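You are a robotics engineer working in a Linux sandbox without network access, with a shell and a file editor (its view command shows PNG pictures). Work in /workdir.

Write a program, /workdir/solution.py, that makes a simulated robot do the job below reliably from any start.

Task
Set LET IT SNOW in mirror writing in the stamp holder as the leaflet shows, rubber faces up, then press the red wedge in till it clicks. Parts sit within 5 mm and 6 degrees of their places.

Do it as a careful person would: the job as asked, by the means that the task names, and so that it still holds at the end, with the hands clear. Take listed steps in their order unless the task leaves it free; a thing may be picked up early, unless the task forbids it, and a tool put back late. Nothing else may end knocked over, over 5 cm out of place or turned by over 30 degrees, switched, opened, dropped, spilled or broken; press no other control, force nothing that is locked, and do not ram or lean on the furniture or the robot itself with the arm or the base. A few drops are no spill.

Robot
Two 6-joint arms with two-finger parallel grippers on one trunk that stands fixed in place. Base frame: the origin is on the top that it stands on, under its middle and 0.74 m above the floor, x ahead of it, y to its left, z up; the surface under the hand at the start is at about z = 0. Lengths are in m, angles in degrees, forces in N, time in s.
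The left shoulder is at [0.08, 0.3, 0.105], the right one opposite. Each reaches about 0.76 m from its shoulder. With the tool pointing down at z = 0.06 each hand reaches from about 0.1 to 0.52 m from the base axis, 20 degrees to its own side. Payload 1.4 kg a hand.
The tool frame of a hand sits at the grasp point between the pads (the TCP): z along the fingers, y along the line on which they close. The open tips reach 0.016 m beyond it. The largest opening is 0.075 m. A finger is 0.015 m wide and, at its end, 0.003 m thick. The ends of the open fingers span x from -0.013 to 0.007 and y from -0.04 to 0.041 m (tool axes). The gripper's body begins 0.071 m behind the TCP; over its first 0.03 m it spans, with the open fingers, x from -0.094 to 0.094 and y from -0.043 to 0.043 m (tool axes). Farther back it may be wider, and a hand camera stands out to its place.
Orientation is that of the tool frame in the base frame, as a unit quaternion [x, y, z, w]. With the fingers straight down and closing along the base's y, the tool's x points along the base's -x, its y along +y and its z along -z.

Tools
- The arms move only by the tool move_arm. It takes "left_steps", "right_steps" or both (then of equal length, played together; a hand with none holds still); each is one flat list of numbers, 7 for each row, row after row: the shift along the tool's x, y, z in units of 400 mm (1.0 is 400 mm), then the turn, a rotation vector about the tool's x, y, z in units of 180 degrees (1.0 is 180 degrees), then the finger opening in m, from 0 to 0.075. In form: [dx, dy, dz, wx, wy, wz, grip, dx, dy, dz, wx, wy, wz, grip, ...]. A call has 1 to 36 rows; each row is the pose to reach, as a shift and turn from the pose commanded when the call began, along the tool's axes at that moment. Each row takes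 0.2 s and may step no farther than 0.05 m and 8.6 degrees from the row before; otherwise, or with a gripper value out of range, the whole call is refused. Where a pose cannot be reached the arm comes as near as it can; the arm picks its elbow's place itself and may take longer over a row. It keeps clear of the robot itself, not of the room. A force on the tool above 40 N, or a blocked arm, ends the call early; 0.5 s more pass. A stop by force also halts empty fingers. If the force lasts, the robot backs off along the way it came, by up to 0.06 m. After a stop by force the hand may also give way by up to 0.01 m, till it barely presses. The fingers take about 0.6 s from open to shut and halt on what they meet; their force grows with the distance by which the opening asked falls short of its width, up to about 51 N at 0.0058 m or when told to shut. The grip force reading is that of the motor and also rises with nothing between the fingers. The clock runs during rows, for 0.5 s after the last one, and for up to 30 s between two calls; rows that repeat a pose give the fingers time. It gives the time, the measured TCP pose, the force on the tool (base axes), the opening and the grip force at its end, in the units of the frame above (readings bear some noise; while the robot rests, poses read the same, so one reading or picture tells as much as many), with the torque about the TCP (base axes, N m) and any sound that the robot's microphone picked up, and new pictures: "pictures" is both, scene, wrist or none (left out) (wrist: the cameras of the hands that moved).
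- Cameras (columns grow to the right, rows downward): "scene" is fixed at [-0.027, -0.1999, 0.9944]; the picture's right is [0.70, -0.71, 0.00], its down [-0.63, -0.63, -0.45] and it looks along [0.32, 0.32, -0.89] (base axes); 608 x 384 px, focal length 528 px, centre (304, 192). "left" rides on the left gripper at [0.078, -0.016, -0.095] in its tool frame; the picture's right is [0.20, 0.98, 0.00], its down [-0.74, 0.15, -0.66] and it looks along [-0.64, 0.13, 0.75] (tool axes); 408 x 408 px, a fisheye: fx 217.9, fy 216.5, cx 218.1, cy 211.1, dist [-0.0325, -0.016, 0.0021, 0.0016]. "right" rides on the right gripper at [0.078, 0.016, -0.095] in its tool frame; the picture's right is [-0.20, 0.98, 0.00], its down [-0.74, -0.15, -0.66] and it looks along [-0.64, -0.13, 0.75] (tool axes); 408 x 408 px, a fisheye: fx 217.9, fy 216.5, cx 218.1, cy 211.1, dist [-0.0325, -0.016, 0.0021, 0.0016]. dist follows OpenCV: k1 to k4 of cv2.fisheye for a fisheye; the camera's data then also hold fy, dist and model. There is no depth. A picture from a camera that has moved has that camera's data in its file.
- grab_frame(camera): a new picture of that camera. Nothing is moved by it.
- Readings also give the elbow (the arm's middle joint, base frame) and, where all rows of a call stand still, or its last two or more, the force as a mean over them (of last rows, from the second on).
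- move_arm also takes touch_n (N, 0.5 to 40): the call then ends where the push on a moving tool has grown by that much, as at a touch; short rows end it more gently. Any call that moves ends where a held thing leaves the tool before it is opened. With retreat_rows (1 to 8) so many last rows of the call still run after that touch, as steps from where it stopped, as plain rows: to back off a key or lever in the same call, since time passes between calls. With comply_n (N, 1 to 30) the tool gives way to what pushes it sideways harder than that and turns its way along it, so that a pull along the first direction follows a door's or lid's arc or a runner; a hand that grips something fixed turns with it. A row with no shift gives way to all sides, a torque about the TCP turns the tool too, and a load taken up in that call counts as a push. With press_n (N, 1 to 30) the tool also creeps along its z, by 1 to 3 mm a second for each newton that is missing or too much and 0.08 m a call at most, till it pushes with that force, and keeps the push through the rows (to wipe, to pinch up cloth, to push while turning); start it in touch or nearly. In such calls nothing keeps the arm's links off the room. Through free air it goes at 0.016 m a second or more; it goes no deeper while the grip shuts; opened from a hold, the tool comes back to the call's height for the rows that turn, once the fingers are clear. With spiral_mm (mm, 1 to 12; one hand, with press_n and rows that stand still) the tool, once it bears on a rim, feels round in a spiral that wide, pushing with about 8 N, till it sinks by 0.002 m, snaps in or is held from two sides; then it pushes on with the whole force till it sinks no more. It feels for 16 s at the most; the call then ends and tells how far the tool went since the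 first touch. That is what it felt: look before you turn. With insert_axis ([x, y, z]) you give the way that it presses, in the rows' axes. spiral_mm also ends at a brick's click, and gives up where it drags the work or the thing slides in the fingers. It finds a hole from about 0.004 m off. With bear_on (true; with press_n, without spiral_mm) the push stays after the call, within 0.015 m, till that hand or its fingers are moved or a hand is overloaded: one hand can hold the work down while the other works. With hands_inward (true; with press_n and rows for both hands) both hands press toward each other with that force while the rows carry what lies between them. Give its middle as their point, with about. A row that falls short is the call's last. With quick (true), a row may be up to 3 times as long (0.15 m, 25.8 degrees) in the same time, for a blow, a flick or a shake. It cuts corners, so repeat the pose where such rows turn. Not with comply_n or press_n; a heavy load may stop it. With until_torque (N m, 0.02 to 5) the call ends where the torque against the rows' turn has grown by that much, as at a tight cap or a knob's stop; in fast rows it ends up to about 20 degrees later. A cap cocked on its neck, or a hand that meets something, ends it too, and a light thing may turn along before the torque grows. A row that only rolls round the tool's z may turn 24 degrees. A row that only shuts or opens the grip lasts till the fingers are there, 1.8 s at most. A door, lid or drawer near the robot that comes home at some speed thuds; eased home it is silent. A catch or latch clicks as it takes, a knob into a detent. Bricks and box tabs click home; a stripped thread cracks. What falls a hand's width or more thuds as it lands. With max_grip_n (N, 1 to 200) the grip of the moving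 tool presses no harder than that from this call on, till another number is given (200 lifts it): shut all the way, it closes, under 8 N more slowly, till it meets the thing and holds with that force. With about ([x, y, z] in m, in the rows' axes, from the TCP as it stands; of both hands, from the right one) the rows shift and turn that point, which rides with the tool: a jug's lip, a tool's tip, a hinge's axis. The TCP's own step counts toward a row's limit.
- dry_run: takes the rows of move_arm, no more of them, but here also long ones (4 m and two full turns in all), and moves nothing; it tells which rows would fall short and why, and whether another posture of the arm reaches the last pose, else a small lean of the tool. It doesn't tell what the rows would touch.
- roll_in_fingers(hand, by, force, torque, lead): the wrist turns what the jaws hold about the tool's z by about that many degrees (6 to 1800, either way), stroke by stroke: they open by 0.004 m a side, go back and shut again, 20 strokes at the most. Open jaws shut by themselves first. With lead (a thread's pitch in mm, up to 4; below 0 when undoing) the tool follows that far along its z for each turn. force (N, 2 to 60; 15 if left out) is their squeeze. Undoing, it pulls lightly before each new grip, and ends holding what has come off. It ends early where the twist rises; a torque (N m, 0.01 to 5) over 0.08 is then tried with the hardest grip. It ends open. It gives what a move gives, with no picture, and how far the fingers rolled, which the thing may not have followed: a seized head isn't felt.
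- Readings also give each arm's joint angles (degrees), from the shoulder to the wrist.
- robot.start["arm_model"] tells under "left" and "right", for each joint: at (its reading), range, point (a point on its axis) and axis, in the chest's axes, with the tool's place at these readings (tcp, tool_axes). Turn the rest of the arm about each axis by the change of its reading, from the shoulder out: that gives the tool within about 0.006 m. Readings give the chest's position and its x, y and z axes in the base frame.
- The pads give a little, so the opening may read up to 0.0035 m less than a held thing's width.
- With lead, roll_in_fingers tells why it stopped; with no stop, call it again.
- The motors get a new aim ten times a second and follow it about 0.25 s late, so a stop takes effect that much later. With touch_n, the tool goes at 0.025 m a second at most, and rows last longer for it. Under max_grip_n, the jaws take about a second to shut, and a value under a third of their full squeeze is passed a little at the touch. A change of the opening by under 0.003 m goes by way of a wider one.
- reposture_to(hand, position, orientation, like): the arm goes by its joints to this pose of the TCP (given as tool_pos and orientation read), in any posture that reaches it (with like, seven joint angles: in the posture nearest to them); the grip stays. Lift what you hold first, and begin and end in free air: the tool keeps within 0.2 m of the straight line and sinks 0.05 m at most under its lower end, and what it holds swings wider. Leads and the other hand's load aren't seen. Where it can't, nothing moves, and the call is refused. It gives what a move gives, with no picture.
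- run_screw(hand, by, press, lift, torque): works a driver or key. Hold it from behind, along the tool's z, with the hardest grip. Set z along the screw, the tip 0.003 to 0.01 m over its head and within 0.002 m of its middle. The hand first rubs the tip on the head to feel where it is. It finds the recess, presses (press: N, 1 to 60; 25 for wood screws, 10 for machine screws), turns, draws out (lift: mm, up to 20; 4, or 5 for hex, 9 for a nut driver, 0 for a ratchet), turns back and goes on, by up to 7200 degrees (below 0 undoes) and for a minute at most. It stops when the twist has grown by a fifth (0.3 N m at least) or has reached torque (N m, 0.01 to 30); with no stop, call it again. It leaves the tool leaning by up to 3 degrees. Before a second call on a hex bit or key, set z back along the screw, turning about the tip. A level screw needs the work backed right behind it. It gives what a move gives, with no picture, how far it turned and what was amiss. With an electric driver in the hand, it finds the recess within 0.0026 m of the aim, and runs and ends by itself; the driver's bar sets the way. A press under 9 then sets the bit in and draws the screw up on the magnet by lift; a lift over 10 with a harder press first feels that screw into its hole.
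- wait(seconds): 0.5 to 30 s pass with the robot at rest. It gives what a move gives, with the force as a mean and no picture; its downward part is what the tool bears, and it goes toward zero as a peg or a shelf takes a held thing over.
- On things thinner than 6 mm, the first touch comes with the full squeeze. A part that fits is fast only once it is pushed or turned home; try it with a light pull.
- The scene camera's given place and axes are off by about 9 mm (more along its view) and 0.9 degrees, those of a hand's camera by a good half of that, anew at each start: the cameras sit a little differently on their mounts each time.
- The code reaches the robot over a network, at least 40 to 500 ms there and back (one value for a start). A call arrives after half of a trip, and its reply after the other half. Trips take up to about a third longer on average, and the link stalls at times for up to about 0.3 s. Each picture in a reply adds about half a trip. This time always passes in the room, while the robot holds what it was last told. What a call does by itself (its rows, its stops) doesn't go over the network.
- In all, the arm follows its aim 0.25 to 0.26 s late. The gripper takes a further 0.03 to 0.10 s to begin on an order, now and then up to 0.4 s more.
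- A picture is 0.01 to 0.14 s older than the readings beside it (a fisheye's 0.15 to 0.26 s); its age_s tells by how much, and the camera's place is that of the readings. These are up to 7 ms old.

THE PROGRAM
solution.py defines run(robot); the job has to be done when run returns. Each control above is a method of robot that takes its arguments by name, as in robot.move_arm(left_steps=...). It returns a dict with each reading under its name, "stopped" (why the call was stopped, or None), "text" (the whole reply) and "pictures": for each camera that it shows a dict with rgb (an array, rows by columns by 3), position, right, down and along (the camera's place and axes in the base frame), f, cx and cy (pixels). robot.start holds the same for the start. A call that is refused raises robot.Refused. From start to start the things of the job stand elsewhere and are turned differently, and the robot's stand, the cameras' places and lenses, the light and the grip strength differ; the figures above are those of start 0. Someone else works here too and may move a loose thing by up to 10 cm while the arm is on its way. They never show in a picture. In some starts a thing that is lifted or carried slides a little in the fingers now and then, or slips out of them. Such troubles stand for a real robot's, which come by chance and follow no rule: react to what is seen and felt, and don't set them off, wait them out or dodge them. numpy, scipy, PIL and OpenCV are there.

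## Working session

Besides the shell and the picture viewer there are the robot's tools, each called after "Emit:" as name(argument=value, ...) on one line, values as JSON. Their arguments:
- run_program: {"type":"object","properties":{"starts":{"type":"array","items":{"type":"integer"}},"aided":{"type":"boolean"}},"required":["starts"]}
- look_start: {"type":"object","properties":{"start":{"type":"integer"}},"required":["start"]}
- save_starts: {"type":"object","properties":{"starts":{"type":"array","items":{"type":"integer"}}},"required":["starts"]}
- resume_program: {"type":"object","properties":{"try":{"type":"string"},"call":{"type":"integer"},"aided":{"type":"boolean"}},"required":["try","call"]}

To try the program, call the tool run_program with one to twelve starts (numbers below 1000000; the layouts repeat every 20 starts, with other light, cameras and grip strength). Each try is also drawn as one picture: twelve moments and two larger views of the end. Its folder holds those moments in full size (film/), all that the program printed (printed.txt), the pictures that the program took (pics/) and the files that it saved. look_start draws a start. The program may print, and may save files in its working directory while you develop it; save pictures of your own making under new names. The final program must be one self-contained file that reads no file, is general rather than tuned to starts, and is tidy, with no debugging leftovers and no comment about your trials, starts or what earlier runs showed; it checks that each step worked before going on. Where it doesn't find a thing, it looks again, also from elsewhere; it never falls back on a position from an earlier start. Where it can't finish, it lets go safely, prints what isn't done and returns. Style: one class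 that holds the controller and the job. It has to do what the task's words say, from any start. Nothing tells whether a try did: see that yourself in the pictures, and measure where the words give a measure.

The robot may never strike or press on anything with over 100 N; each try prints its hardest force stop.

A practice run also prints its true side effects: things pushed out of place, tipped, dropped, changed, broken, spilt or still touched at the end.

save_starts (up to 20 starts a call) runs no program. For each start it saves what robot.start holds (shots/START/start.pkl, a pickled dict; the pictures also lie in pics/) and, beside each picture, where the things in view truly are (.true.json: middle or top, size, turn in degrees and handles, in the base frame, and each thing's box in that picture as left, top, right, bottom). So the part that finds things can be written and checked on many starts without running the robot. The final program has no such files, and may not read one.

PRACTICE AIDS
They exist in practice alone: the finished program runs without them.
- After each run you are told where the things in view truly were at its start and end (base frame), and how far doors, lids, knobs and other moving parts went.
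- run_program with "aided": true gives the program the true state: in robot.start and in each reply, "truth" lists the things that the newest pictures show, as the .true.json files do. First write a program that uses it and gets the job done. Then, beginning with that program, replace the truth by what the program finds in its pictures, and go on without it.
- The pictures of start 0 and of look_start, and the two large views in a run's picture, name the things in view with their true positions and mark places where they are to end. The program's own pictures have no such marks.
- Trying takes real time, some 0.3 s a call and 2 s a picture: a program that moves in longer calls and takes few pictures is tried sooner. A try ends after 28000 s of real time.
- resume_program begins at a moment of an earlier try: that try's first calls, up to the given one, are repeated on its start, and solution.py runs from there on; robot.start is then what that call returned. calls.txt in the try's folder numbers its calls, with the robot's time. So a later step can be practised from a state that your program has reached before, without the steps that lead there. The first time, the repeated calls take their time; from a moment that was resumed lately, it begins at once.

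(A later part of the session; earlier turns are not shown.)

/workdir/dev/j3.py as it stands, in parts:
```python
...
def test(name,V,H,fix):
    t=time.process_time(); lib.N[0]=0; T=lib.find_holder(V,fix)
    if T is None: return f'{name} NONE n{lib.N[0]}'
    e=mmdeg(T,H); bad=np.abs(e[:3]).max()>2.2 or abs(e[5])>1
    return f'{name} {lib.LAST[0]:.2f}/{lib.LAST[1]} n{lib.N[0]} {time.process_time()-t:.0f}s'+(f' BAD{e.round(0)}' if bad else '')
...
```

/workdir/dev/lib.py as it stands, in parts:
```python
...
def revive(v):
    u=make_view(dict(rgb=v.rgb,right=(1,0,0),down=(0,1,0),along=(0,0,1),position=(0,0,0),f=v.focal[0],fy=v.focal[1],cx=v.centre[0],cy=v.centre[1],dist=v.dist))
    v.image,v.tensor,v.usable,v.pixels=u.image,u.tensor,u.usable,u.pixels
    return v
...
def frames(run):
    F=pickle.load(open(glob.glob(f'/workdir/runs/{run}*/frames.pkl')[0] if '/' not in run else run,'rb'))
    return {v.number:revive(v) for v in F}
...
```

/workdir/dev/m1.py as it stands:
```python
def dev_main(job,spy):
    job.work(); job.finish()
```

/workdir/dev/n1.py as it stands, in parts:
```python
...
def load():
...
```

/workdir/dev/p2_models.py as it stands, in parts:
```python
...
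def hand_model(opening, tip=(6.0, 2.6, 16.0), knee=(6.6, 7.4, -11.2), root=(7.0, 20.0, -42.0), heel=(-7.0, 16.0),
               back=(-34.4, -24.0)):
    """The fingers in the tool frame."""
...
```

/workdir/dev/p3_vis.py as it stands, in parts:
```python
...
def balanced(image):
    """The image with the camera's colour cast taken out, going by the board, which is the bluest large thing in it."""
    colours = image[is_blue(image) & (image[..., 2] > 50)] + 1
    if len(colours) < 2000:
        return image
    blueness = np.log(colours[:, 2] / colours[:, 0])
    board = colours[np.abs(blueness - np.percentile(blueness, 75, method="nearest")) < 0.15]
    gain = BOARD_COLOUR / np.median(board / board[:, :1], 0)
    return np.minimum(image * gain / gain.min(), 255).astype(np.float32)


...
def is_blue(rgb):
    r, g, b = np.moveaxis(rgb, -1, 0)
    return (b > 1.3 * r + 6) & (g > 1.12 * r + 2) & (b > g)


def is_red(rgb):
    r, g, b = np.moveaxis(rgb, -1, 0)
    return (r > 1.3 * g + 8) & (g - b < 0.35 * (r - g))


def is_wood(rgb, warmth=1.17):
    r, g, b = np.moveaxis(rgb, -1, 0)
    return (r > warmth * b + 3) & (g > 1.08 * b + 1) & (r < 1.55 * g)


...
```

```bash
cd /workdir/dev; sed -i 's/np.percentile(blueness, 75, method="nearest")/np.percentile(blueness, 90, method="nearest")/' p3_vis.py; cat > o4.py <<'E'
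from j3 import *
run='/workdir/runs/054_start20274'
F=pickle.load(open(run+'/frames.pkl','rb'))[:8]; V=[revive(v) for v in F if v.located]
st=min(glob.glob(run+'/state*.pkl'),key=lambda f:int(f.split('state')[-1][:-4])); d=pickle.load(open(st,'rb'))[0]
for v in V: v.fingers=[(s,v.T@d['arms'][v.side=='right'].hand) for s in hand_model(v.width).solids]
H=[t[1] for v in F for t in v.truth if t[0]=='holder'][-1]
print(test('20274',V,H,d['fixtures']))
ims=[V[i].image.astype(np.uint8) for i in (2,3,7)]
ms=[]
for i in (2,3,7):
    v=V[i]; m=np.zeros_like(v.rgb); m[is_blue(v.image)]=(0,0,200); m[is_red(v.image)]=(255,0,0); m[is_wood(v.image)]+=np.uint8((0,160,0)); ms.append(m)
cv2.imwrite('../v/b.png',np.vstack([np.hstack(ims),np.hstack(ms)])[...,::-1])
E
python o4.py; (timeout 500 python j3.py b > /tmp/j3b.txt 2>&1 &) ; sed -n 284,490p p8_job.py
```

```text
20274 0.48/869 n3 6s
            T = self.holder.T @ slot_pose(slot)
            others = self.fixtures + bodies_of(p for p in self.parts if gap(p.T, T)[0] > 0.014)
            found = fit_flat([view], ORDER[slot], T, others, self.holder)
            top = apply(found.T, lattice((-5, 0, 5), (-8, 0, 8), [16]).reshape(-1, 3) * MM)
            in_sight = seen(view, top, others).all() and gap(view.T, T)[0] < 0.22
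            red = self.expected > slot and is_red(sample(view.image, project(view, top))).all()
            if not (in_sight and self.in_slot(found, slot) and (red if found.kind == WEDGE else found.match > 0.8)):
                return
            self.add(found).seated = True

    def forget(self, part):
        self.parts = [other for other in self.parts if other is not part]

    def add(self, found):
        """Notes a part. A loose one that was known in its place, or is now one too many, has moved."""
        self.parts = [part for part in self.parts if gap(part.T, found.T)[0] > 0.014]
        kind, alike = found.kind, [part for part in self.parts if part.kind == found.kind]
        if kind and len(alike) >= [*STOCK, WEDGE].count(kind):
            oldest = min(alike, key=lambda part: (part.seated, part.seen))
            if oldest.seated and kind != WEDGE:
                kind = None
            else:
                self.forget(oldest)
        self.parts.append(Record(kind=kind, T=found.T, seen=self.pictures, examined=False, proofread=False, seated=False))
        return self.parts[-1]

    def add_letters(self, view):
        known = bodies_of([self.holder, *(part for part in self.parts if part.kind)])
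        for found in find_letters(view, self.fixtures + known, self.holder):
            self.add(found)

    def add_holder(self, views):
        """Looks for the holder. Whatever had been noted where it lies was a piece of it, or has to be seen anew."""
        if (T := find_holder(views, self.fixtures)) is not None:
            self.holder = Record(kind="holder", T=T, seen=0)
            self.parts = [part for part in self.parts if beside_holder(part.T[:3, 3], self.holder) > 0]

    def add_blocks(self, views, kind, count):
        """Notes the likeliest few of the wedge, or of stamps whose letters do not show."""
        if count <= 0:
            return
        others = self.bodies()
        blocks = [find_block(views, kind, spot, others, self.holder) for spot in odd_spots(views, others, kind == WEDGE)[:25]]
        if self.holder:
            blocks.append(find_stray(views, kind, others, self.holder))
        for found in sorted(filter(None, blocks), key=merit, reverse=True):
            if count > 0 and all(gap(part.T, found.T)[0] > 0.018 for part in self.parts + self.dismissed):
                self.add(found)
                count -= 1

    def take_stock(self, views):
        """Finds in the pictures whatever is missing."""
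        if self.holder is None:
            self.add_holder(views)
        for view in views:
            if sum(part.kind in STROKES for part in self.parts) < len(STOCK):
                self.add_letters(view)
        if self.holder:
            self.add_blocks(views, WEDGE, 1 - sum(part.kind == WEDGE for part in self.parts))
            self.add_blocks(views, None, len(STOCK) - sum(part.kind != WEDGE for part in self.parts))

    def survey(self):
        """Photographs the whole board with both hands, which also calibrates them."""
        views = []
        self.park(self.arms[1])
        for arm in self.arms:
            own = []
            for n, (x, y) in enumerate(SURVEY):
                arm.opening = 0.036 if n == 1 else 0.075
                self.travel(arm, self.viewpoint(arm, np.array([-np.sign(arm.foot[1]) * x, y, 0.02]), 0.2, -UP)[1])
                own.append(self.picture(arm))
            find_fingers(arm, own)
            for view in own:
                view.fingers = [(s, view.T @ arm.hand) for s in hand_model(view.width).solids]
            views += [view for view in own if view.located]
        self.fixtures[0] = (MODELS["leaflet"].solids[0], find_leaflet(views).T)
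        self.take_stock(views)
        if self.holder is None:
            self.search(np.zeros(3), lambda: self.holder is not None)
            self.take_stock(views)

    def search(self, near, found):
        """Looks from place to place, beginning near the given one, until found() holds."""
        views = []
        for spot in [near[:2], *sorted(SEARCH, key=lambda spot: np.linalg.norm(spot - near[:2]))]:
            view = self.look_at(np.r_[spot, 0.02], 0.2)
            if view:
                views = views[-2:] + [view]
                self.take_stock(views)
            if found():
                return
        self.dismissed = []

    def examine(self, part):
        """Looks at a block from its sides until it is clear which way it lies."""
        views, block, spot = [], None, part.T[:3, 3]
        self.forget(part)
        self.last_seen = spot
        awkward = part.kind == WEDGE or beside_holder(spot, self.holder) < 0.015 or leans(part, self.holder)
        sides = [s * part.T[:3, k] for k in (2, 1, 0) for s in (1, -1) if abs(part.T[2, k]) < 0.7]
        for n, side in enumerate(sides):
            self.fixtures.append((MODELS[part.kind].solids[0], part.T))
            views += filter(None, [self.look_at(spot, 0.17, unit(-side * (1, 1, 0) - 1.15 * UP))])
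            self.fixtures.pop()
            self.parts = [other for other in self.parts if gap(other.T, part.T)[0] > 0.012]
            if self.holder is None:
                break
            if not views or awkward and n < min(2, len(sides) - 1):
                continue
            arguments = views, WEDGE if part.kind == WEDGE else None, spot, self.bodies(), self.holder
            block = awkward and find_leaning(*arguments) or find_block(*arguments)
            block = block and orient(views, block, self.bodies(), self.holder)
            if block and block.kind in STROKES:
                break
        if not block and part.kind not in STROKES:
            return self.dismissed.append(part)
        found = block or part
        self.add(found).examined = True
        if self.parts[-1].kind != found.kind:
            self.inspect_line()

    # -------- planning

    def stops(self, part, ways):
        """Poses in which the part can be set down with nothing near it: upright, and then lying in so many ways."""
        points = lattice(np.arange(-0.26, 0.27, 0.02), np.arange(-0.12, 0.11, 0.02), [0.018]).reshape(-1, 3)
        room = clearance(points, self.bodies(part))
        spots = []
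        for i in np.argsort(-room + 1e-3 * np.linalg.norm(points - part.T[:3, 3], axis=1)):
            if room[i] > 0.022 and all(np.linalg.norm(points[i] - spot) > 0.055 for spot in spots):
                spots.append(points[i])
        return [resting(part.kind, pose(turn("z", yaw) @ R, spot), None)
                for spot in spots[:20] for R in [np.eye(3), *LYING][:ways] for yaw in range(0, 360, 30)]

    def plan(self, part, slot):
        """The first move of the cheapest way to bring the part to a slot, or just upright onto the board."""
        for ways, slack, retreat in ((0, 6, 0), (1, 6, 0), (6, 6, 0), (6, 3.5, 0), (6, 3.5, 5)):
            stops, grasps = self.stops(part, ways), grasps_for(part.kind, retreat * MM)
            plans = [self.plan_over(part, T, slot, stops, grasps, slack * MM) for T in twins(part)]
            if any(plans):
                return min(filter(None, plans), key=lambda move: move.cost)
        return None

    def plan_over(self, part, start, slot, stops, grasps, slack):
        places = np.array([start, start if slot is None else self.holder.T @ slot_pose(slot), *stops])
        detour = np.linalg.norm(places[:, None, :3, 3] - places[:2, :3, 3], axis=2).sum(1)
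        take = handling_costs(self.arms, grasps, places)
        give = take + detour
        give[:, 0] = np.inf
        give[[slot is None or not g.for_holder for g in grasps] * len(self.arms), 1] = np.inf
        upright = (places[:, 2, 2] > 0.9) & (np.arange(len(places)) > 1)
        final = np.where(upright if slot is None else np.arange(len(places)) == 1, 0, np.inf)
        checked = set()
        for _ in range(400):
            cost, moves = cheapest_moves(take, give, final, upright | (np.arange(len(places)) > 1))
            if not np.isfinite(cost):
                return None
            fresh = {(row, place) for move in moves for place, row in (move[:2], move[2:])} - checked
            if not fresh:
                _, row, place, other = moves[0]
                grasp = grasps[row % len(grasps)]
                goal = places[place] @ grasps[other % len(grasps)].T @ inverse(grasp.T)
                return Record(cost=cost, arm=self.arms[row // len(grasps)], start=start, grasp=grasp, slack=slack,
                              goal=goal, slot=slot if place == 1 else None)
            for row, place in fresh:
                grasp = grasps[row % len(grasps)]
                hand, opening = places[place] @ grasp.T, grasp.width + 2 * slack
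                room = min(self.room(shifted(hand, z * UP), opening, part) for z in (0, 0.015))
                penalty = np.inf if room < 1.8 * MM else 0.2 * (room < 4 * MM) * (place != 1)
                penalty += 2 * (place == 0 and self.room(hand, grasp.width, part) < 0.5 * MM)
                penalty += 0.6 * sum(np.dot(gap(hand, T), (1 / MM, 1)) < 20 for T in self.failed)
                for same in range(row % len(grasps), len(take), len(grasps)):
                    take[same, place] += penalty
                    give[same, place] += penalty
                    checked.add((same, place))
        return None

    # -------- handling

    def holding(self, arm):
        """Whether the part is still between the fingers; if not, it is given up as dropped."""
        if arm.held and self.width(arm) < arm.held.width - 5.5 * MM:
            print("The", name_of(arm.held), "has slipped out of the fingers.")
            self.last_seen, arm.held = hand_pose(arm)[:3, 3], None
        return arm.held is not None

    def pick(self, part, move):
        """Looks at the part from just above, grips it and lifts it."""
        arm, grasp = move.arm, move.grasp
        self.last_seen = part.T[:3, 3]
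        arm.opening = grasp.width + 2 * move.slack
        if not self.travel(arm, self.above(arm, move.start @ grasp.T)):
            return False
        self.observe(arm)
        if not any(p is part for p in self.parts) or self.holder is None:
            return False
        part.T = min(twins(part), key=lambda T: gap(T, move.start)[1])
        distance, angle = gap(part.T, move.start)
        goal = part.T @ grasp.T
        if distance > 6 * MM or angle > 12 or self.room(goal, arm.opening, part) < 0.5 * MM:
            return False
        settled = self.settle(arm, shifted(goal, 0.016 * UP), (1.5, 1.5, 2.0))
        if not settled or np.linalg.norm(self.glide(arm, goal)) > 4.5 * MM:
            self.rise(arm)
            return False
        part.grasp = inverse(hand_pose(arm)) @ part.T
        part.grasp = pose(grasp.T[:3, :3].T, part.grasp[:3, 3] * (1, 0, 1))
```

View /workdir/v/b.png

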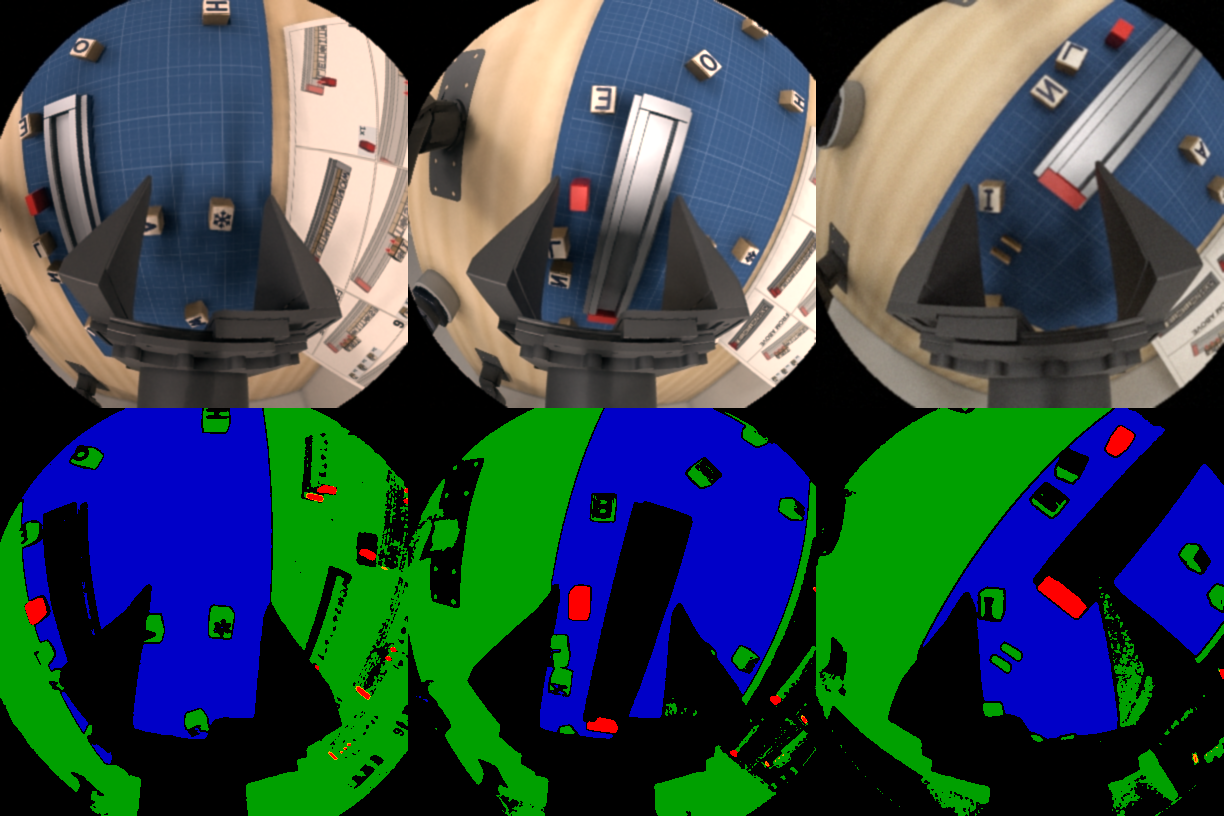

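```bash
cd /workdir/dev; sleep 200; cat /tmp/j3b.txt; cat p[0-9]_*.py t2.py m1.py > ../solution.py; python -c "import ast;ast.parse(open('../solution.py').read())"
```

```text
0 0.55/960 n1 4s | 12 0.53/915 n1 2s | 14 0.55/924 n1 2s | 3 0.63/957 n4 8s | 4 0.63/1164 n1 3s | 9 0.61/849 n1 2s | 106 0.56/824 n2 4s | 107(old none) 0.60/867 n3 5s | 108 0.52/740 n1 2s | 110 0.59/1048 n1 2s | 112 0.55/1025 n1 2s | 116 0.62/1015 n1 2s | 201 0.58/998 n4 7s | 211 0.57/1194 n1 3s | 213 0.59/955 n1 2s | 215 0.53/825 n2 4s | 218 0.56/1165 n1 2s | 219 0.58/729 n1 3s | 300 0.53/839 n1 2s | 302 0.55/1010 n1 2s | 305 0.59/939 n5 9s | 309 0.55/697 n1 2s | 314 0.58/990 n1 2s | 317 0.59/925 n1 2s | 401 0.59/992 n4 7s | 403 0.66/948 n5 9s | 404 0.62/1187 n1 3s | 407 0.59/1127 n3 5s | 408 0.57/734 n1 2s | 412 0.58/996 n1 2s | 416 0.56/848 n1 2s | 418 0.53/1090 n1 2s
```

Emit:
run_program(starts=[20274,22001,23019,21006,22005,20106,23002,22000], aided=true)

```text
start 20274: the program ran to its end; ended at 688 s after 323 calls; force stops 0; side effects: none; picture: runs/055_start20274/film.png
truly, at the start (base frame, m): stamp holder middle [0.31, 0.22, 0.021], turned -90.0 degrees; letter w stamp middle [0.431, 0.083, 0.024], turned -69.0 degrees; letter o stamp middle [0.336, 0.407, 0.024], turned 62.0 degrees; letter n stamp middle [0.247, 0.152, 0.024], turned 89.0 degrees; letter s stamp middle [0.466, -0.066, 0.024], turned 144.0 degrees; snowflake stamp middle [0.465, 0.223, 0.024], turned -8.0 degrees; letter t stamp middle [0.344, -0.08, 0.024], turned -46.0 degrees; letter i stamp middle [0.264, 0.045, 0.024], turned -146.0 degrees; snowflake stamp middle [0.393, 0.506, 0.024], turned -91.0 degrees; letter t stamp middle [0.509, 0.043, 0.024], turned -155.0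 degrees; letter e stamp middle [0.256, 0.341, 0.024], turned 10.0 degrees; letter l stamp middle [0.24, 0.193, 0.024], turned -166.0 degrees; locking wedge middle [0.255, 0.252, 0.025], turned 8.0 degrees; letter a stamp middle [0.395, 0.22, 0.024], turned -90.0 degrees; blue project board middle [0.37, 0.22, 0.009], turned -90.0 degrees; letter h stamp middle [0.465, 0.43, 0.024], turned -90.0 degrees
truly, at the end (base frame, m): stamp holder middle [0.31, 0.22, 0.021], turned -90.0 degrees; letter w stamp middle [0.31, 0.33, 0.036], turned -90.0 degrees; letter o stamp middle [0.31, 0.31, 0.036], turned -90.0 degrees; letter n stamp middle [0.31, 0.29, 0.036], turned 90.0 degrees; letter s stamp middle [0.31, 0.27, 0.036], turned 90.0 degrees; snowflake stamp middle [0.31, 0.25, 0.036], turned -90.0 degrees; letter t stamp middle [0.31, 0.17, 0.036], turned -90.0 degrees; letter i stamp middle [0.31, 0.21, 0.036], turned -90.0 degrees; snowflake stamp middle [0.31, 0.19, 0.036], turned 90.0 degrees; letter t stamp middle [0.31, 0.23, 0.036], turned -90.0 degrees; letter e stamp middle [0.31, 0.15, 0.036], turned -90.0 degrees; letter l stamp middle [0.31, 0.13, 0.036], turned -90.0 degrees; locking wedge middle [0.31, 0.108, 0.037], turned -90.0 degrees; letter h stamp middle [0.465, 0.43, 0.024], turned -90.0 degrees; blue project board middle [0.37, 0.22, 0.009], turned -90.0 degrees; letter a stamp middle [0.395, 0.22, 0.024], turned -90.0 degrees
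The stamp W has shifted in the fingers.
Done: the line is set and the wedge has clicked.
t 687.9 calls 323 pics 73 cpu 81

start 22001: the program ran to its end; ended at 920 s after 371 calls; force stops 0; side effects: none; picture: runs/055_start22001/film.png
truly, at the start (base frame, m): stamp holder middle [0.305, 0.078, 0.021], turned -89.0 degrees; letter w stamp middle [0.364, -0.046, 0.024], turned 118.0 degrees; letter o stamp middle [0.202, -0.05, 0.015], turned -80.0 degrees; letter n stamp middle [0.466, -0.197, 0.024], turned 58.0 degrees; letter s stamp middle [0.348, -0.109, 0.024], turned -143.0 degrees; snowflake stamp middle [0.457, 0.155, 0.024], turned 54.0 degrees; letter t stamp middle [0.244, -0.088, 0.024], turned 114.0 degrees; letter i stamp middle [0.239, 0.076, 0.024], turned -162.0 degrees; snowflake stamp middle [0.493, 0.057, 0.024], turned -99.0 degrees; letter t stamp middle [0.443, 0.198, 0.024], turned 175.0 degrees; letter e stamp middle [0.188, -0.015, 0.01], turned 38.0 degrees; letter l stamp middle [0.256, -0.144, 0.024], turned 173.0 degrees; locking wedge middle [0.443, 0.062, 0.025], turned 101.0 degrees; letter h stamp middle [0.459, 0.29, 0.024], turned -89.0 degrees; letter a stamp middle [0.39, 0.079, 0.024], turned -89.0 degrees; blue project board middle [0.365, 0.079, 0.009], turned -89.0 degrees
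truly, at the end (base frame, m): stamp holder middle [0.305, 0.078, 0.021], turned -89.0 degrees; letter w stamp middle [0.305, 0.188, 0.036], turned -89.0 degrees; letter o stamp middle [0.305, 0.168, 0.036], turned -89.0 degrees; letter n stamp middle [0.305, 0.148, 0.036], turned 91.0 degrees; letter s stamp middle [0.305, 0.128, 0.036], turned -89.0 degrees; snowflake stamp middle [0.305, 0.108, 0.036], turned -89.0 degrees; letter t stamp middle [0.306, 0.028, 0.036], turned -89.0 degrees; letter i stamp middle [0.306, 0.068, 0.036], turned 91.0 degrees; snowflake stamp middle [0.306, 0.048, 0.036], turned 91.0 degrees; letter t stamp middle [0.306, 0.088, 0.036], turned -89.0 degrees; letter e stamp middle [0.306, 0.008, 0.036], turned -89.0 degrees; letter l stamp middle [0.306, -0.012, 0.036], turned -89.0 degrees; locking wedge middle [0.307, -0.033, 0.037], turned 89.0 degrees; letter h stamp middle [0.459, 0.29, 0.024], turned -89.0 degrees; blue project board middle [0.365, 0.079, 0.009], turned -89.0 degrees; letter a stamp middle [0.39, 0.079, 0.024], turned -89.0 degrees
Done: the line is set and the wedge has clicked.
t 920.3 calls 371 pics 84 cpu 163

start 23019: the program ran to its end; ended at 898 s after 389 calls; force stops 0; side effects: none; picture: runs/055_start23019/film.png
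truly, at the start (base frame, m): stamp holder middle [0.273, 0.165, 0.021], turned 103.0 degrees; letter w stamp middle [0.405, -0.167, 0.024], turned -167.0 degrees; letter o stamp middle [0.48, 0.335, 0.024], turned 98.0 degrees; letter n stamp middle [0.504, 0.271, 0.024], turned -2.0 degrees; letter s stamp middle [0.324, -0.015, 0.024], turned 1.0 degrees; snowflake stamp middle [0.325, 0.331, 0.024], turned -75.0 degrees; letter t stamp middle [0.463, 0.066, 0.024], turned 28.0 degrees; letter i stamp middle [0.467, 0.229, 0.024], turned 140.0 degrees; snowflake stamp middle [0.435, -0.107, 0.024], turned -10.0 degrees; letter t stamp middle [0.507, -0.223, 0.024], turned 167.0 degrees; letter e stamp middle [0.45, 0.176, 0.024], turned 101.0 degrees; letter l stamp middle [0.41, -0.234, 0.024], turned 53.0 degrees; locking wedge middle [0.332, -0.089, 0.025], turned -23.0 degrees; letter h stamp middle [0.465, 0.28, 0.024], turned -90.0 degrees; letter a stamp middle [0.395, 0.07, 0.024], turned -90.0 degrees; blue project board middle [0.37, 0.07, 0.009], turned -90.0 degrees
truly, at the end (base frame, m): stamp holder middle [0.273, 0.165, 0.021], turned 103.0 degrees; letter w stamp middle [0.297, 0.058, 0.036], turned 103.0 degrees; letter o stamp middle [0.293, 0.077, 0.036], turned 103.0 degrees; letter n stamp middle [0.288, 0.097, 0.036], turned -77.0 degrees; letter s stamp middle [0.284, 0.116, 0.036], turned 103.0 degrees; snowflake stamp middle [0.28, 0.136, 0.036], turned -77.0 degrees; letter t stamp middle [0.275, 0.155, 0.036], turned 103.0 degrees; letter i stamp middle [0.271, 0.175, 0.036], turned 103.0 degrees; snowflake stamp middle [0.266, 0.194, 0.036], turned -77.0 degrees; letter t stamp middle [0.262, 0.214, 0.036], turned 102.0 degrees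; letter e stamp middle [0.258, 0.233, 0.036], turned 102.0 degrees; letter l stamp middle [0.253, 0.253, 0.036], turned 103.0 degrees; locking wedge middle [0.249, 0.274, 0.037], turned 103.0 degrees; letter h stamp middle [0.465, 0.28, 0.024], turned -90.0 degrees; blue project board middle [0.37, 0.07, 0.009], turned -90.0 degrees; letter a stamp middle [0.395, 0.07, 0.024], turned -90.0 degrees
Done: the line is set and the wedge has clicked.
t 898.0 calls 389 pics 80 cpu 82

start 21006: the program ran to its end; ended at 667 s after 321 calls; force stops 0; side effects: none; picture: runs/055_start21006/film.png
truly, at the start (base frame, m): stamp holder middle [0.213, 0.039, 0.021], turned -72.0 degrees; letter w stamp middle [0.384, -0.005, 0.024], turned -40.0 degrees; letter o stamp middle [0.36, 0.272, 0.024], turned 103.0 degrees; letter n stamp middle [0.402, 0.175, 0.024], turned 161.0 degrees; letter s stamp middle [0.213, -0.154, 0.024], turned -22.0 degrees; snowflake stamp middle [0.43, 0.28, 0.024], turned -14.0 degrees; letter t stamp middle [0.4, -0.115, 0.024], turned -169.0 degrees; letter i stamp middle [0.162, -0.188, 0.024], turned 7.0 degrees; snowflake stamp middle [0.453, 0.031, 0.024], turned 123.0 degrees; letter t stamp middle [0.324, -0.229, 0.024], turned -47.0 degrees; letter e stamp middle [0.435, 0.136, 0.024], turned -89.0 degrees; letter l stamp middle [0.426, -0.183, 0.024], turned -72.0 degrees; locking wedge middle [0.312, -0.127, 0.025], turned -113.0 degrees; letter h stamp middle [0.415, 0.235, 0.024], turned -92.0 degrees; letter a stamp middle [0.339, 0.027, 0.024], turned -92.0 degrees; blue project board middle [0.314, 0.028, 0.009], turned -92.0 degrees
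truly, at the end (base frame, m): stamp holder middle [0.213, 0.039, 0.021], turned -72.0 degrees; letter w stamp middle [0.179, 0.143, 0.036], turned -72.0 degrees; letter o stamp middle [0.185, 0.124, 0.036], turned 108.0 degrees; letter n stamp middle [0.191, 0.105, 0.036], turned 108.0 degrees; letter s stamp middle [0.197, 0.086, 0.036], turned -72.0 degrees; snowflake stamp middle [0.222, 0.01, 0.036], turned -72.0 degrees; letter t stamp middle [0.21, 0.048, 0.036], turned -72.0 degrees; letter i stamp middle [0.216, 0.029, 0.036], turned 108.0 degrees; snowflake stamp middle [0.204, 0.067, 0.036], turned 108.0 degrees; letter t stamp middle [0.229, -0.009, 0.036], turned -72.0 degrees; letter e stamp middle [0.235, -0.028, 0.036], turned -72.0 degrees; letter l stamp middle [0.241, -0.047, 0.036], turned -72.0 degrees; locking wedge middle [0.248, -0.067, 0.037], turned 108.0 degrees; letter h stamp middle [0.415, 0.235, 0.024], turned -92.0 degrees
Done: the line is set and the wedge has clicked.
t 667.1 calls 321 pics 67 cpu 77

start 22005: the program ran to its end; ended at 717 s after 327 calls; force stops 0; side effects: none; picture: runs/055_start22005/film.png
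truly, at the start (base frame, m): stamp holder middle [0.31, 0.12, 0.021], turned -90.0 degrees; letter w stamp middle [0.329, 0.404, 0.024], turned -143.0 degrees; letter o stamp middle [0.511, -0.084, 0.024], turned 31.0 degrees; letter n stamp middle [0.414, -0.171, 0.024], turned 109.0 degrees; letter s stamp middle [0.412, 0.224, 0.024], turned -73.0 degrees; snowflake stamp middle [0.328, 0.349, 0.024], turned -46.0 degrees; letter t stamp middle [0.201, 0.014, 0.015], turned -132.0 degrees; letter i stamp middle [0.31, -0.152, 0.024], turned 9.0 degrees; snowflake stamp middle [0.491, 0.148, 0.024], turned 175.0 degrees; letter t stamp middle [0.482, 0.026, 0.024], turned -148.0 degrees; letter e stamp middle [0.256, 0.03, 0.024], turned -15.0 degrees; letter l stamp middle [0.504, 0.213, 0.024], turned -26.0 degrees; locking wedge middle [0.481, 0.071, 0.025], turned 140.0 degrees; letter h stamp middle [0.465, 0.33, 0.024], turned -90.0 degrees; letter a stamp middle [0.395, 0.12, 0.024], turned -90.0 degrees; blue project board middle [0.37, 0.12, 0.009], turned -90.0 degrees
truly, at the end (base frame, m): stamp holder middle [0.31, 0.12, 0.021], turned -90.0 degrees; letter w stamp middle [0.31, 0.23, 0.036], turned -90.0 degrees; letter o stamp middle [0.31, 0.21, 0.036], turned -90.0 degrees; letter n stamp middle [0.31, 0.19, 0.036], turned 90.0 degrees; letter s stamp middle [0.31, 0.17, 0.036], turned -90.0 degrees; snowflake stamp middle [0.31, 0.09, 0.036], turned -90.0 degrees; letter t stamp middle [0.31, 0.13, 0.036], turned -90.0 degrees; letter i stamp middle [0.31, 0.11, 0.036], turned 90.0 degrees; snowflake stamp middle [0.31, 0.15, 0.036], turned 90.0 degrees; letter t stamp middle [0.31, 0.07, 0.036], turned -90.0 degrees; letter e stamp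 middle [0.31, 0.05, 0.036], turned -90.0 degrees; letter l stamp middle [0.31, 0.03, 0.036], turned -90.0 degrees; locking wedge middle [0.31, 0.008, 0.037], turned 92.0 degrees; letter h stamp middle [0.465, 0.33, 0.024], turned -90.0 degrees; blue project board middle [0.37, 0.12, 0.009], turned -90.0 degrees; letter a stamp middle [0.395, 0.12, 0.024], turned -90.0 degrees
The wedge has shifted in the fingers.
Done: the line is set and the wedge has clicked.
t 717.2 calls 327 pics 72 cpu 75

start 20106: the program ran to its end; ended at 753 s after 309 calls; force stops 0; side effects: none; picture: runs/055_start20106/film.png
truly, at the start (base frame, m): stamp holder middle [0.213, 0.039, 0.021], turned -72.0 degrees; letter w stamp middle [0.384, -0.005, 0.024], turned -40.0 degrees; letter o stamp middle [0.36, 0.272, 0.024], turned 103.0 degrees; letter n stamp middle [0.402, 0.175, 0.024], turned 161.0 degrees; letter s stamp middle [0.213, -0.154, 0.024], turned -22.0 degrees; snowflake stamp middle [0.43, 0.28, 0.024], turned -14.0 degrees; letter t stamp middle [0.4, -0.115, 0.024], turned -169.0 degrees; letter i stamp middle [0.162, -0.188, 0.024], turned 7.0 degrees; snowflake stamp middle [0.453, 0.031, 0.024], turned 123.0 degrees; letter t stamp middle [0.324, -0.229, 0.024], turned -47.0 degrees; letter e stamp middle [0.435, 0.136, 0.024], turned -89.0 degrees; letter l stamp middle [0.426, -0.183, 0.024], turned -72.0 degrees; locking wedge middle [0.312, -0.127, 0.025], turned -113.0 degrees; letter h stamp middle [0.415, 0.235, 0.024], turned -92.0 degrees; letter a stamp middle [0.339, 0.027, 0.024], turned -92.0 degrees; blue project board middle [0.314, 0.028, 0.009], turned -92.0 degrees
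truly, at the end (base frame, m): stamp holder middle [0.213, 0.039, 0.021], turned -72.0 degrees; letter w stamp middle [0.179, 0.143, 0.036], turned -72.0 degrees; letter o stamp middle [0.185, 0.124, 0.036], turned 108.0 degrees; letter n stamp middle [0.191, 0.105, 0.036], turned 108.0 degrees; letter s stamp middle [0.197, 0.086, 0.036], turned -72.0 degrees; snowflake stamp middle [0.222, 0.01, 0.036], turned -72.0 degrees; letter t stamp middle [0.21, 0.048, 0.036], turned -72.0 degrees; letter i stamp middle [0.216, 0.029, 0.036], turned 108.0 degrees; snowflake stamp middle [0.203, 0.067, 0.036], turned 108.0 degrees; letter t stamp middle [0.229, -0.009, 0.036], turned -72.0 degrees; letter e stamp middle [0.235, -0.028, 0.036], turned -72.0 degrees; letter l stamp middle [0.241, -0.047, 0.036], turned -72.0 degrees; locking wedge middle [0.248, -0.067, 0.037], turned 109.0 degrees; letter h stamp middle [0.415, 0.235, 0.024], turned -92.0 degrees; blue project board middle [0.314, 0.028, 0.009], turned -92.0 degrees; letter a stamp middle [0.339, 0.027, 0.024], turned -92.0 degrees
Done: the line is set and the wedge has clicked.
t 752.5 calls 309 pics 67 cpu 75

start 23002: the program ran to its end; ended at 695 s after 334 calls; force stops 0; side effects: none; picture: runs/055_start23002/film.png
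truly, at the start (base frame, m): stamp holder middle [0.31, 0.02, 0.021], turned -90.0 degrees; letter w stamp middle [0.437, -0.081, 0.024], turned -109.0 degrees; letter o stamp middle [0.484, -0.168, 0.024], turned -144.0 degrees; letter n stamp middle [0.44, -0.025, 0.024], turned -95.0 degrees; letter s stamp middle [0.254, 0.023, 0.024], turned 96.0 degrees; snowflake stamp middle [0.347, 0.21, 0.024], turned 99.0 degrees; letter t stamp middle [0.451, 0.148, 0.024], turned -32.0 degrees; letter i stamp middle [0.342, -0.289, 0.024], turned 22.0 degrees; snowflake stamp middle [0.509, 0.129, 0.024], turned -108.0 degrees; letter t stamp middle [0.46, -0.225, 0.024], turned 14.0 degrees; letter e stamp middle [0.33, 0.276, 0.024], turned 91.0 degrees; letter l stamp middle [0.493, -0.269, 0.024], turned 124.0 degrees; locking wedge middle [0.269, -0.238, 0.025], turned -86.0 degrees; letter h stamp middle [0.465, 0.23, 0.024], turned -90.0 degrees; letter a stamp middle [0.395, 0.02, 0.024], turned -90.0 degrees; blue project board middle [0.37, 0.02, 0.009], turned -90.0 degrees
truly, at the end (base frame, m): stamp holder middle [0.31, 0.02, 0.021], turned -90.0 degrees; letter w stamp middle [0.31, 0.13, 0.036], turned -90.0 degrees; letter o stamp middle [0.31, 0.11, 0.036], turned -90.0 degrees; letter n stamp middle [0.31, 0.09, 0.036], turned -90.0 degrees; letter s stamp middle [0.31, 0.07, 0.036], turned 90.0 degrees; snowflake stamp middle [0.31, 0.05, 0.036], turned 90.0 degrees; letter t stamp middle [0.31, 0.03, 0.036], turned -90.0 degrees; letter i stamp middle [0.31, 0.01, 0.036], turned 90.0 degrees; snowflake stamp middle [0.31, -0.01, 0.036], turned 90.0 degrees; letter t stamp middle [0.31, -0.03, 0.036], turned -90.0 degrees; letter e stamp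 middle [0.31, -0.05, 0.036], turned -90.0 degrees; letter l stamp middle [0.31, -0.07, 0.036], turned -90.0 degrees; locking wedge middle [0.31, -0.092, 0.037], turned -91.0 degrees; letter h stamp middle [0.465, 0.23, 0.024], turned -90.0 degrees
Done: the line is set and the wedge has clicked.
t 695.3 calls 334 pics 75 cpu 92

start 22000: the program ran to its end; ended at 720 s after 325 calls; force stops 0; side effects: none; picture: runs/055_start22000/film.png
truly, at the start (base frame, m): stamp holder middle [0.161, 0.08, 0.019], turned 105.0 degrees; letter w stamp middle [0.402, 0.404, 0.024], turned 139.0 degrees; letter o stamp middle [0.243, 0.35, 0.024], turned 114.0 degrees; letter n stamp middle [0.453, -0.127, 0.024], turned 84.0 degrees; letter s stamp middle [0.428, 0.187, 0.024], turned 48.0 degrees; snowflake stamp middle [0.433, 0.136, 0.024], turned 119.0 degrees; letter t stamp middle [0.365, -0.109, 0.024], turned -121.0 degrees; letter i stamp middle [0.461, -0.065, 0.024], turned -53.0 degrees; snowflake stamp middle [0.338, 0.392, 0.024], turned -103.0 degrees; letter t stamp middle [0.3, -0.001, 0.024], turned -124.0 degrees; letter e stamp middle [0.274, 0.068, 0.024], turned 100.0 degrees; letter l stamp middle [0.291, 0.286, 0.024], turned -57.0 degrees; locking wedge middle [0.331, 0.065, 0.025], turned 146.0 degrees; letter h stamp middle [0.407, 0.352, 0.024], turned -89.0 degrees; letter a stamp middle [0.341, 0.14, 0.024], turned -89.0 degrees; blue project board middle [0.316, 0.14, 0.009], turned -89.0 degrees
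truly, at the end (base frame, m): stamp holder middle [0.16, 0.08, 0.019], turned 105.0 degrees; letter w stamp middle [0.186, -0.026, 0.038], turned 105.0 degrees; letter o stamp middle [0.181, -0.007, 0.037], turned 105.0 degrees; letter n stamp middle [0.176, 0.013, 0.037], turned 104.0 degrees; letter s stamp middle [0.171, 0.032, 0.036], turned -76.0 degrees; snowflake stamp middle [0.166, 0.051, 0.035], turned 104.0 degrees; letter t stamp middle [0.146, 0.129, 0.032], turned 104.0 degrees; letter i stamp middle [0.156, 0.09, 0.034], turned -76.0 degrees; snowflake stamp middle [0.151, 0.109, 0.033], turned 104.0 degrees; letter t stamp middle [0.161, 0.071, 0.035], turned 104.0 degrees; letter e stamp middle [0.141, 0.148, 0.032], turned 104.0 degrees; letter l stamp middle [0.136, 0.168, 0.031], turned 104.0 degrees; locking wedge middle [0.131, 0.188, 0.031], turned -74.0 degrees; letter h stamp middle [0.407, 0.351, 0.024], turned -89.0 degrees; letter a stamp middle [0.341, 0.14, 0.024], turned -89.0 degrees; blue project board middle [0.316, 0.14, 0.009], turned -89.0 degrees
Done: the line is set and the wedge has clicked.
t 720.2 calls 325 pics 68 cpu 93
```

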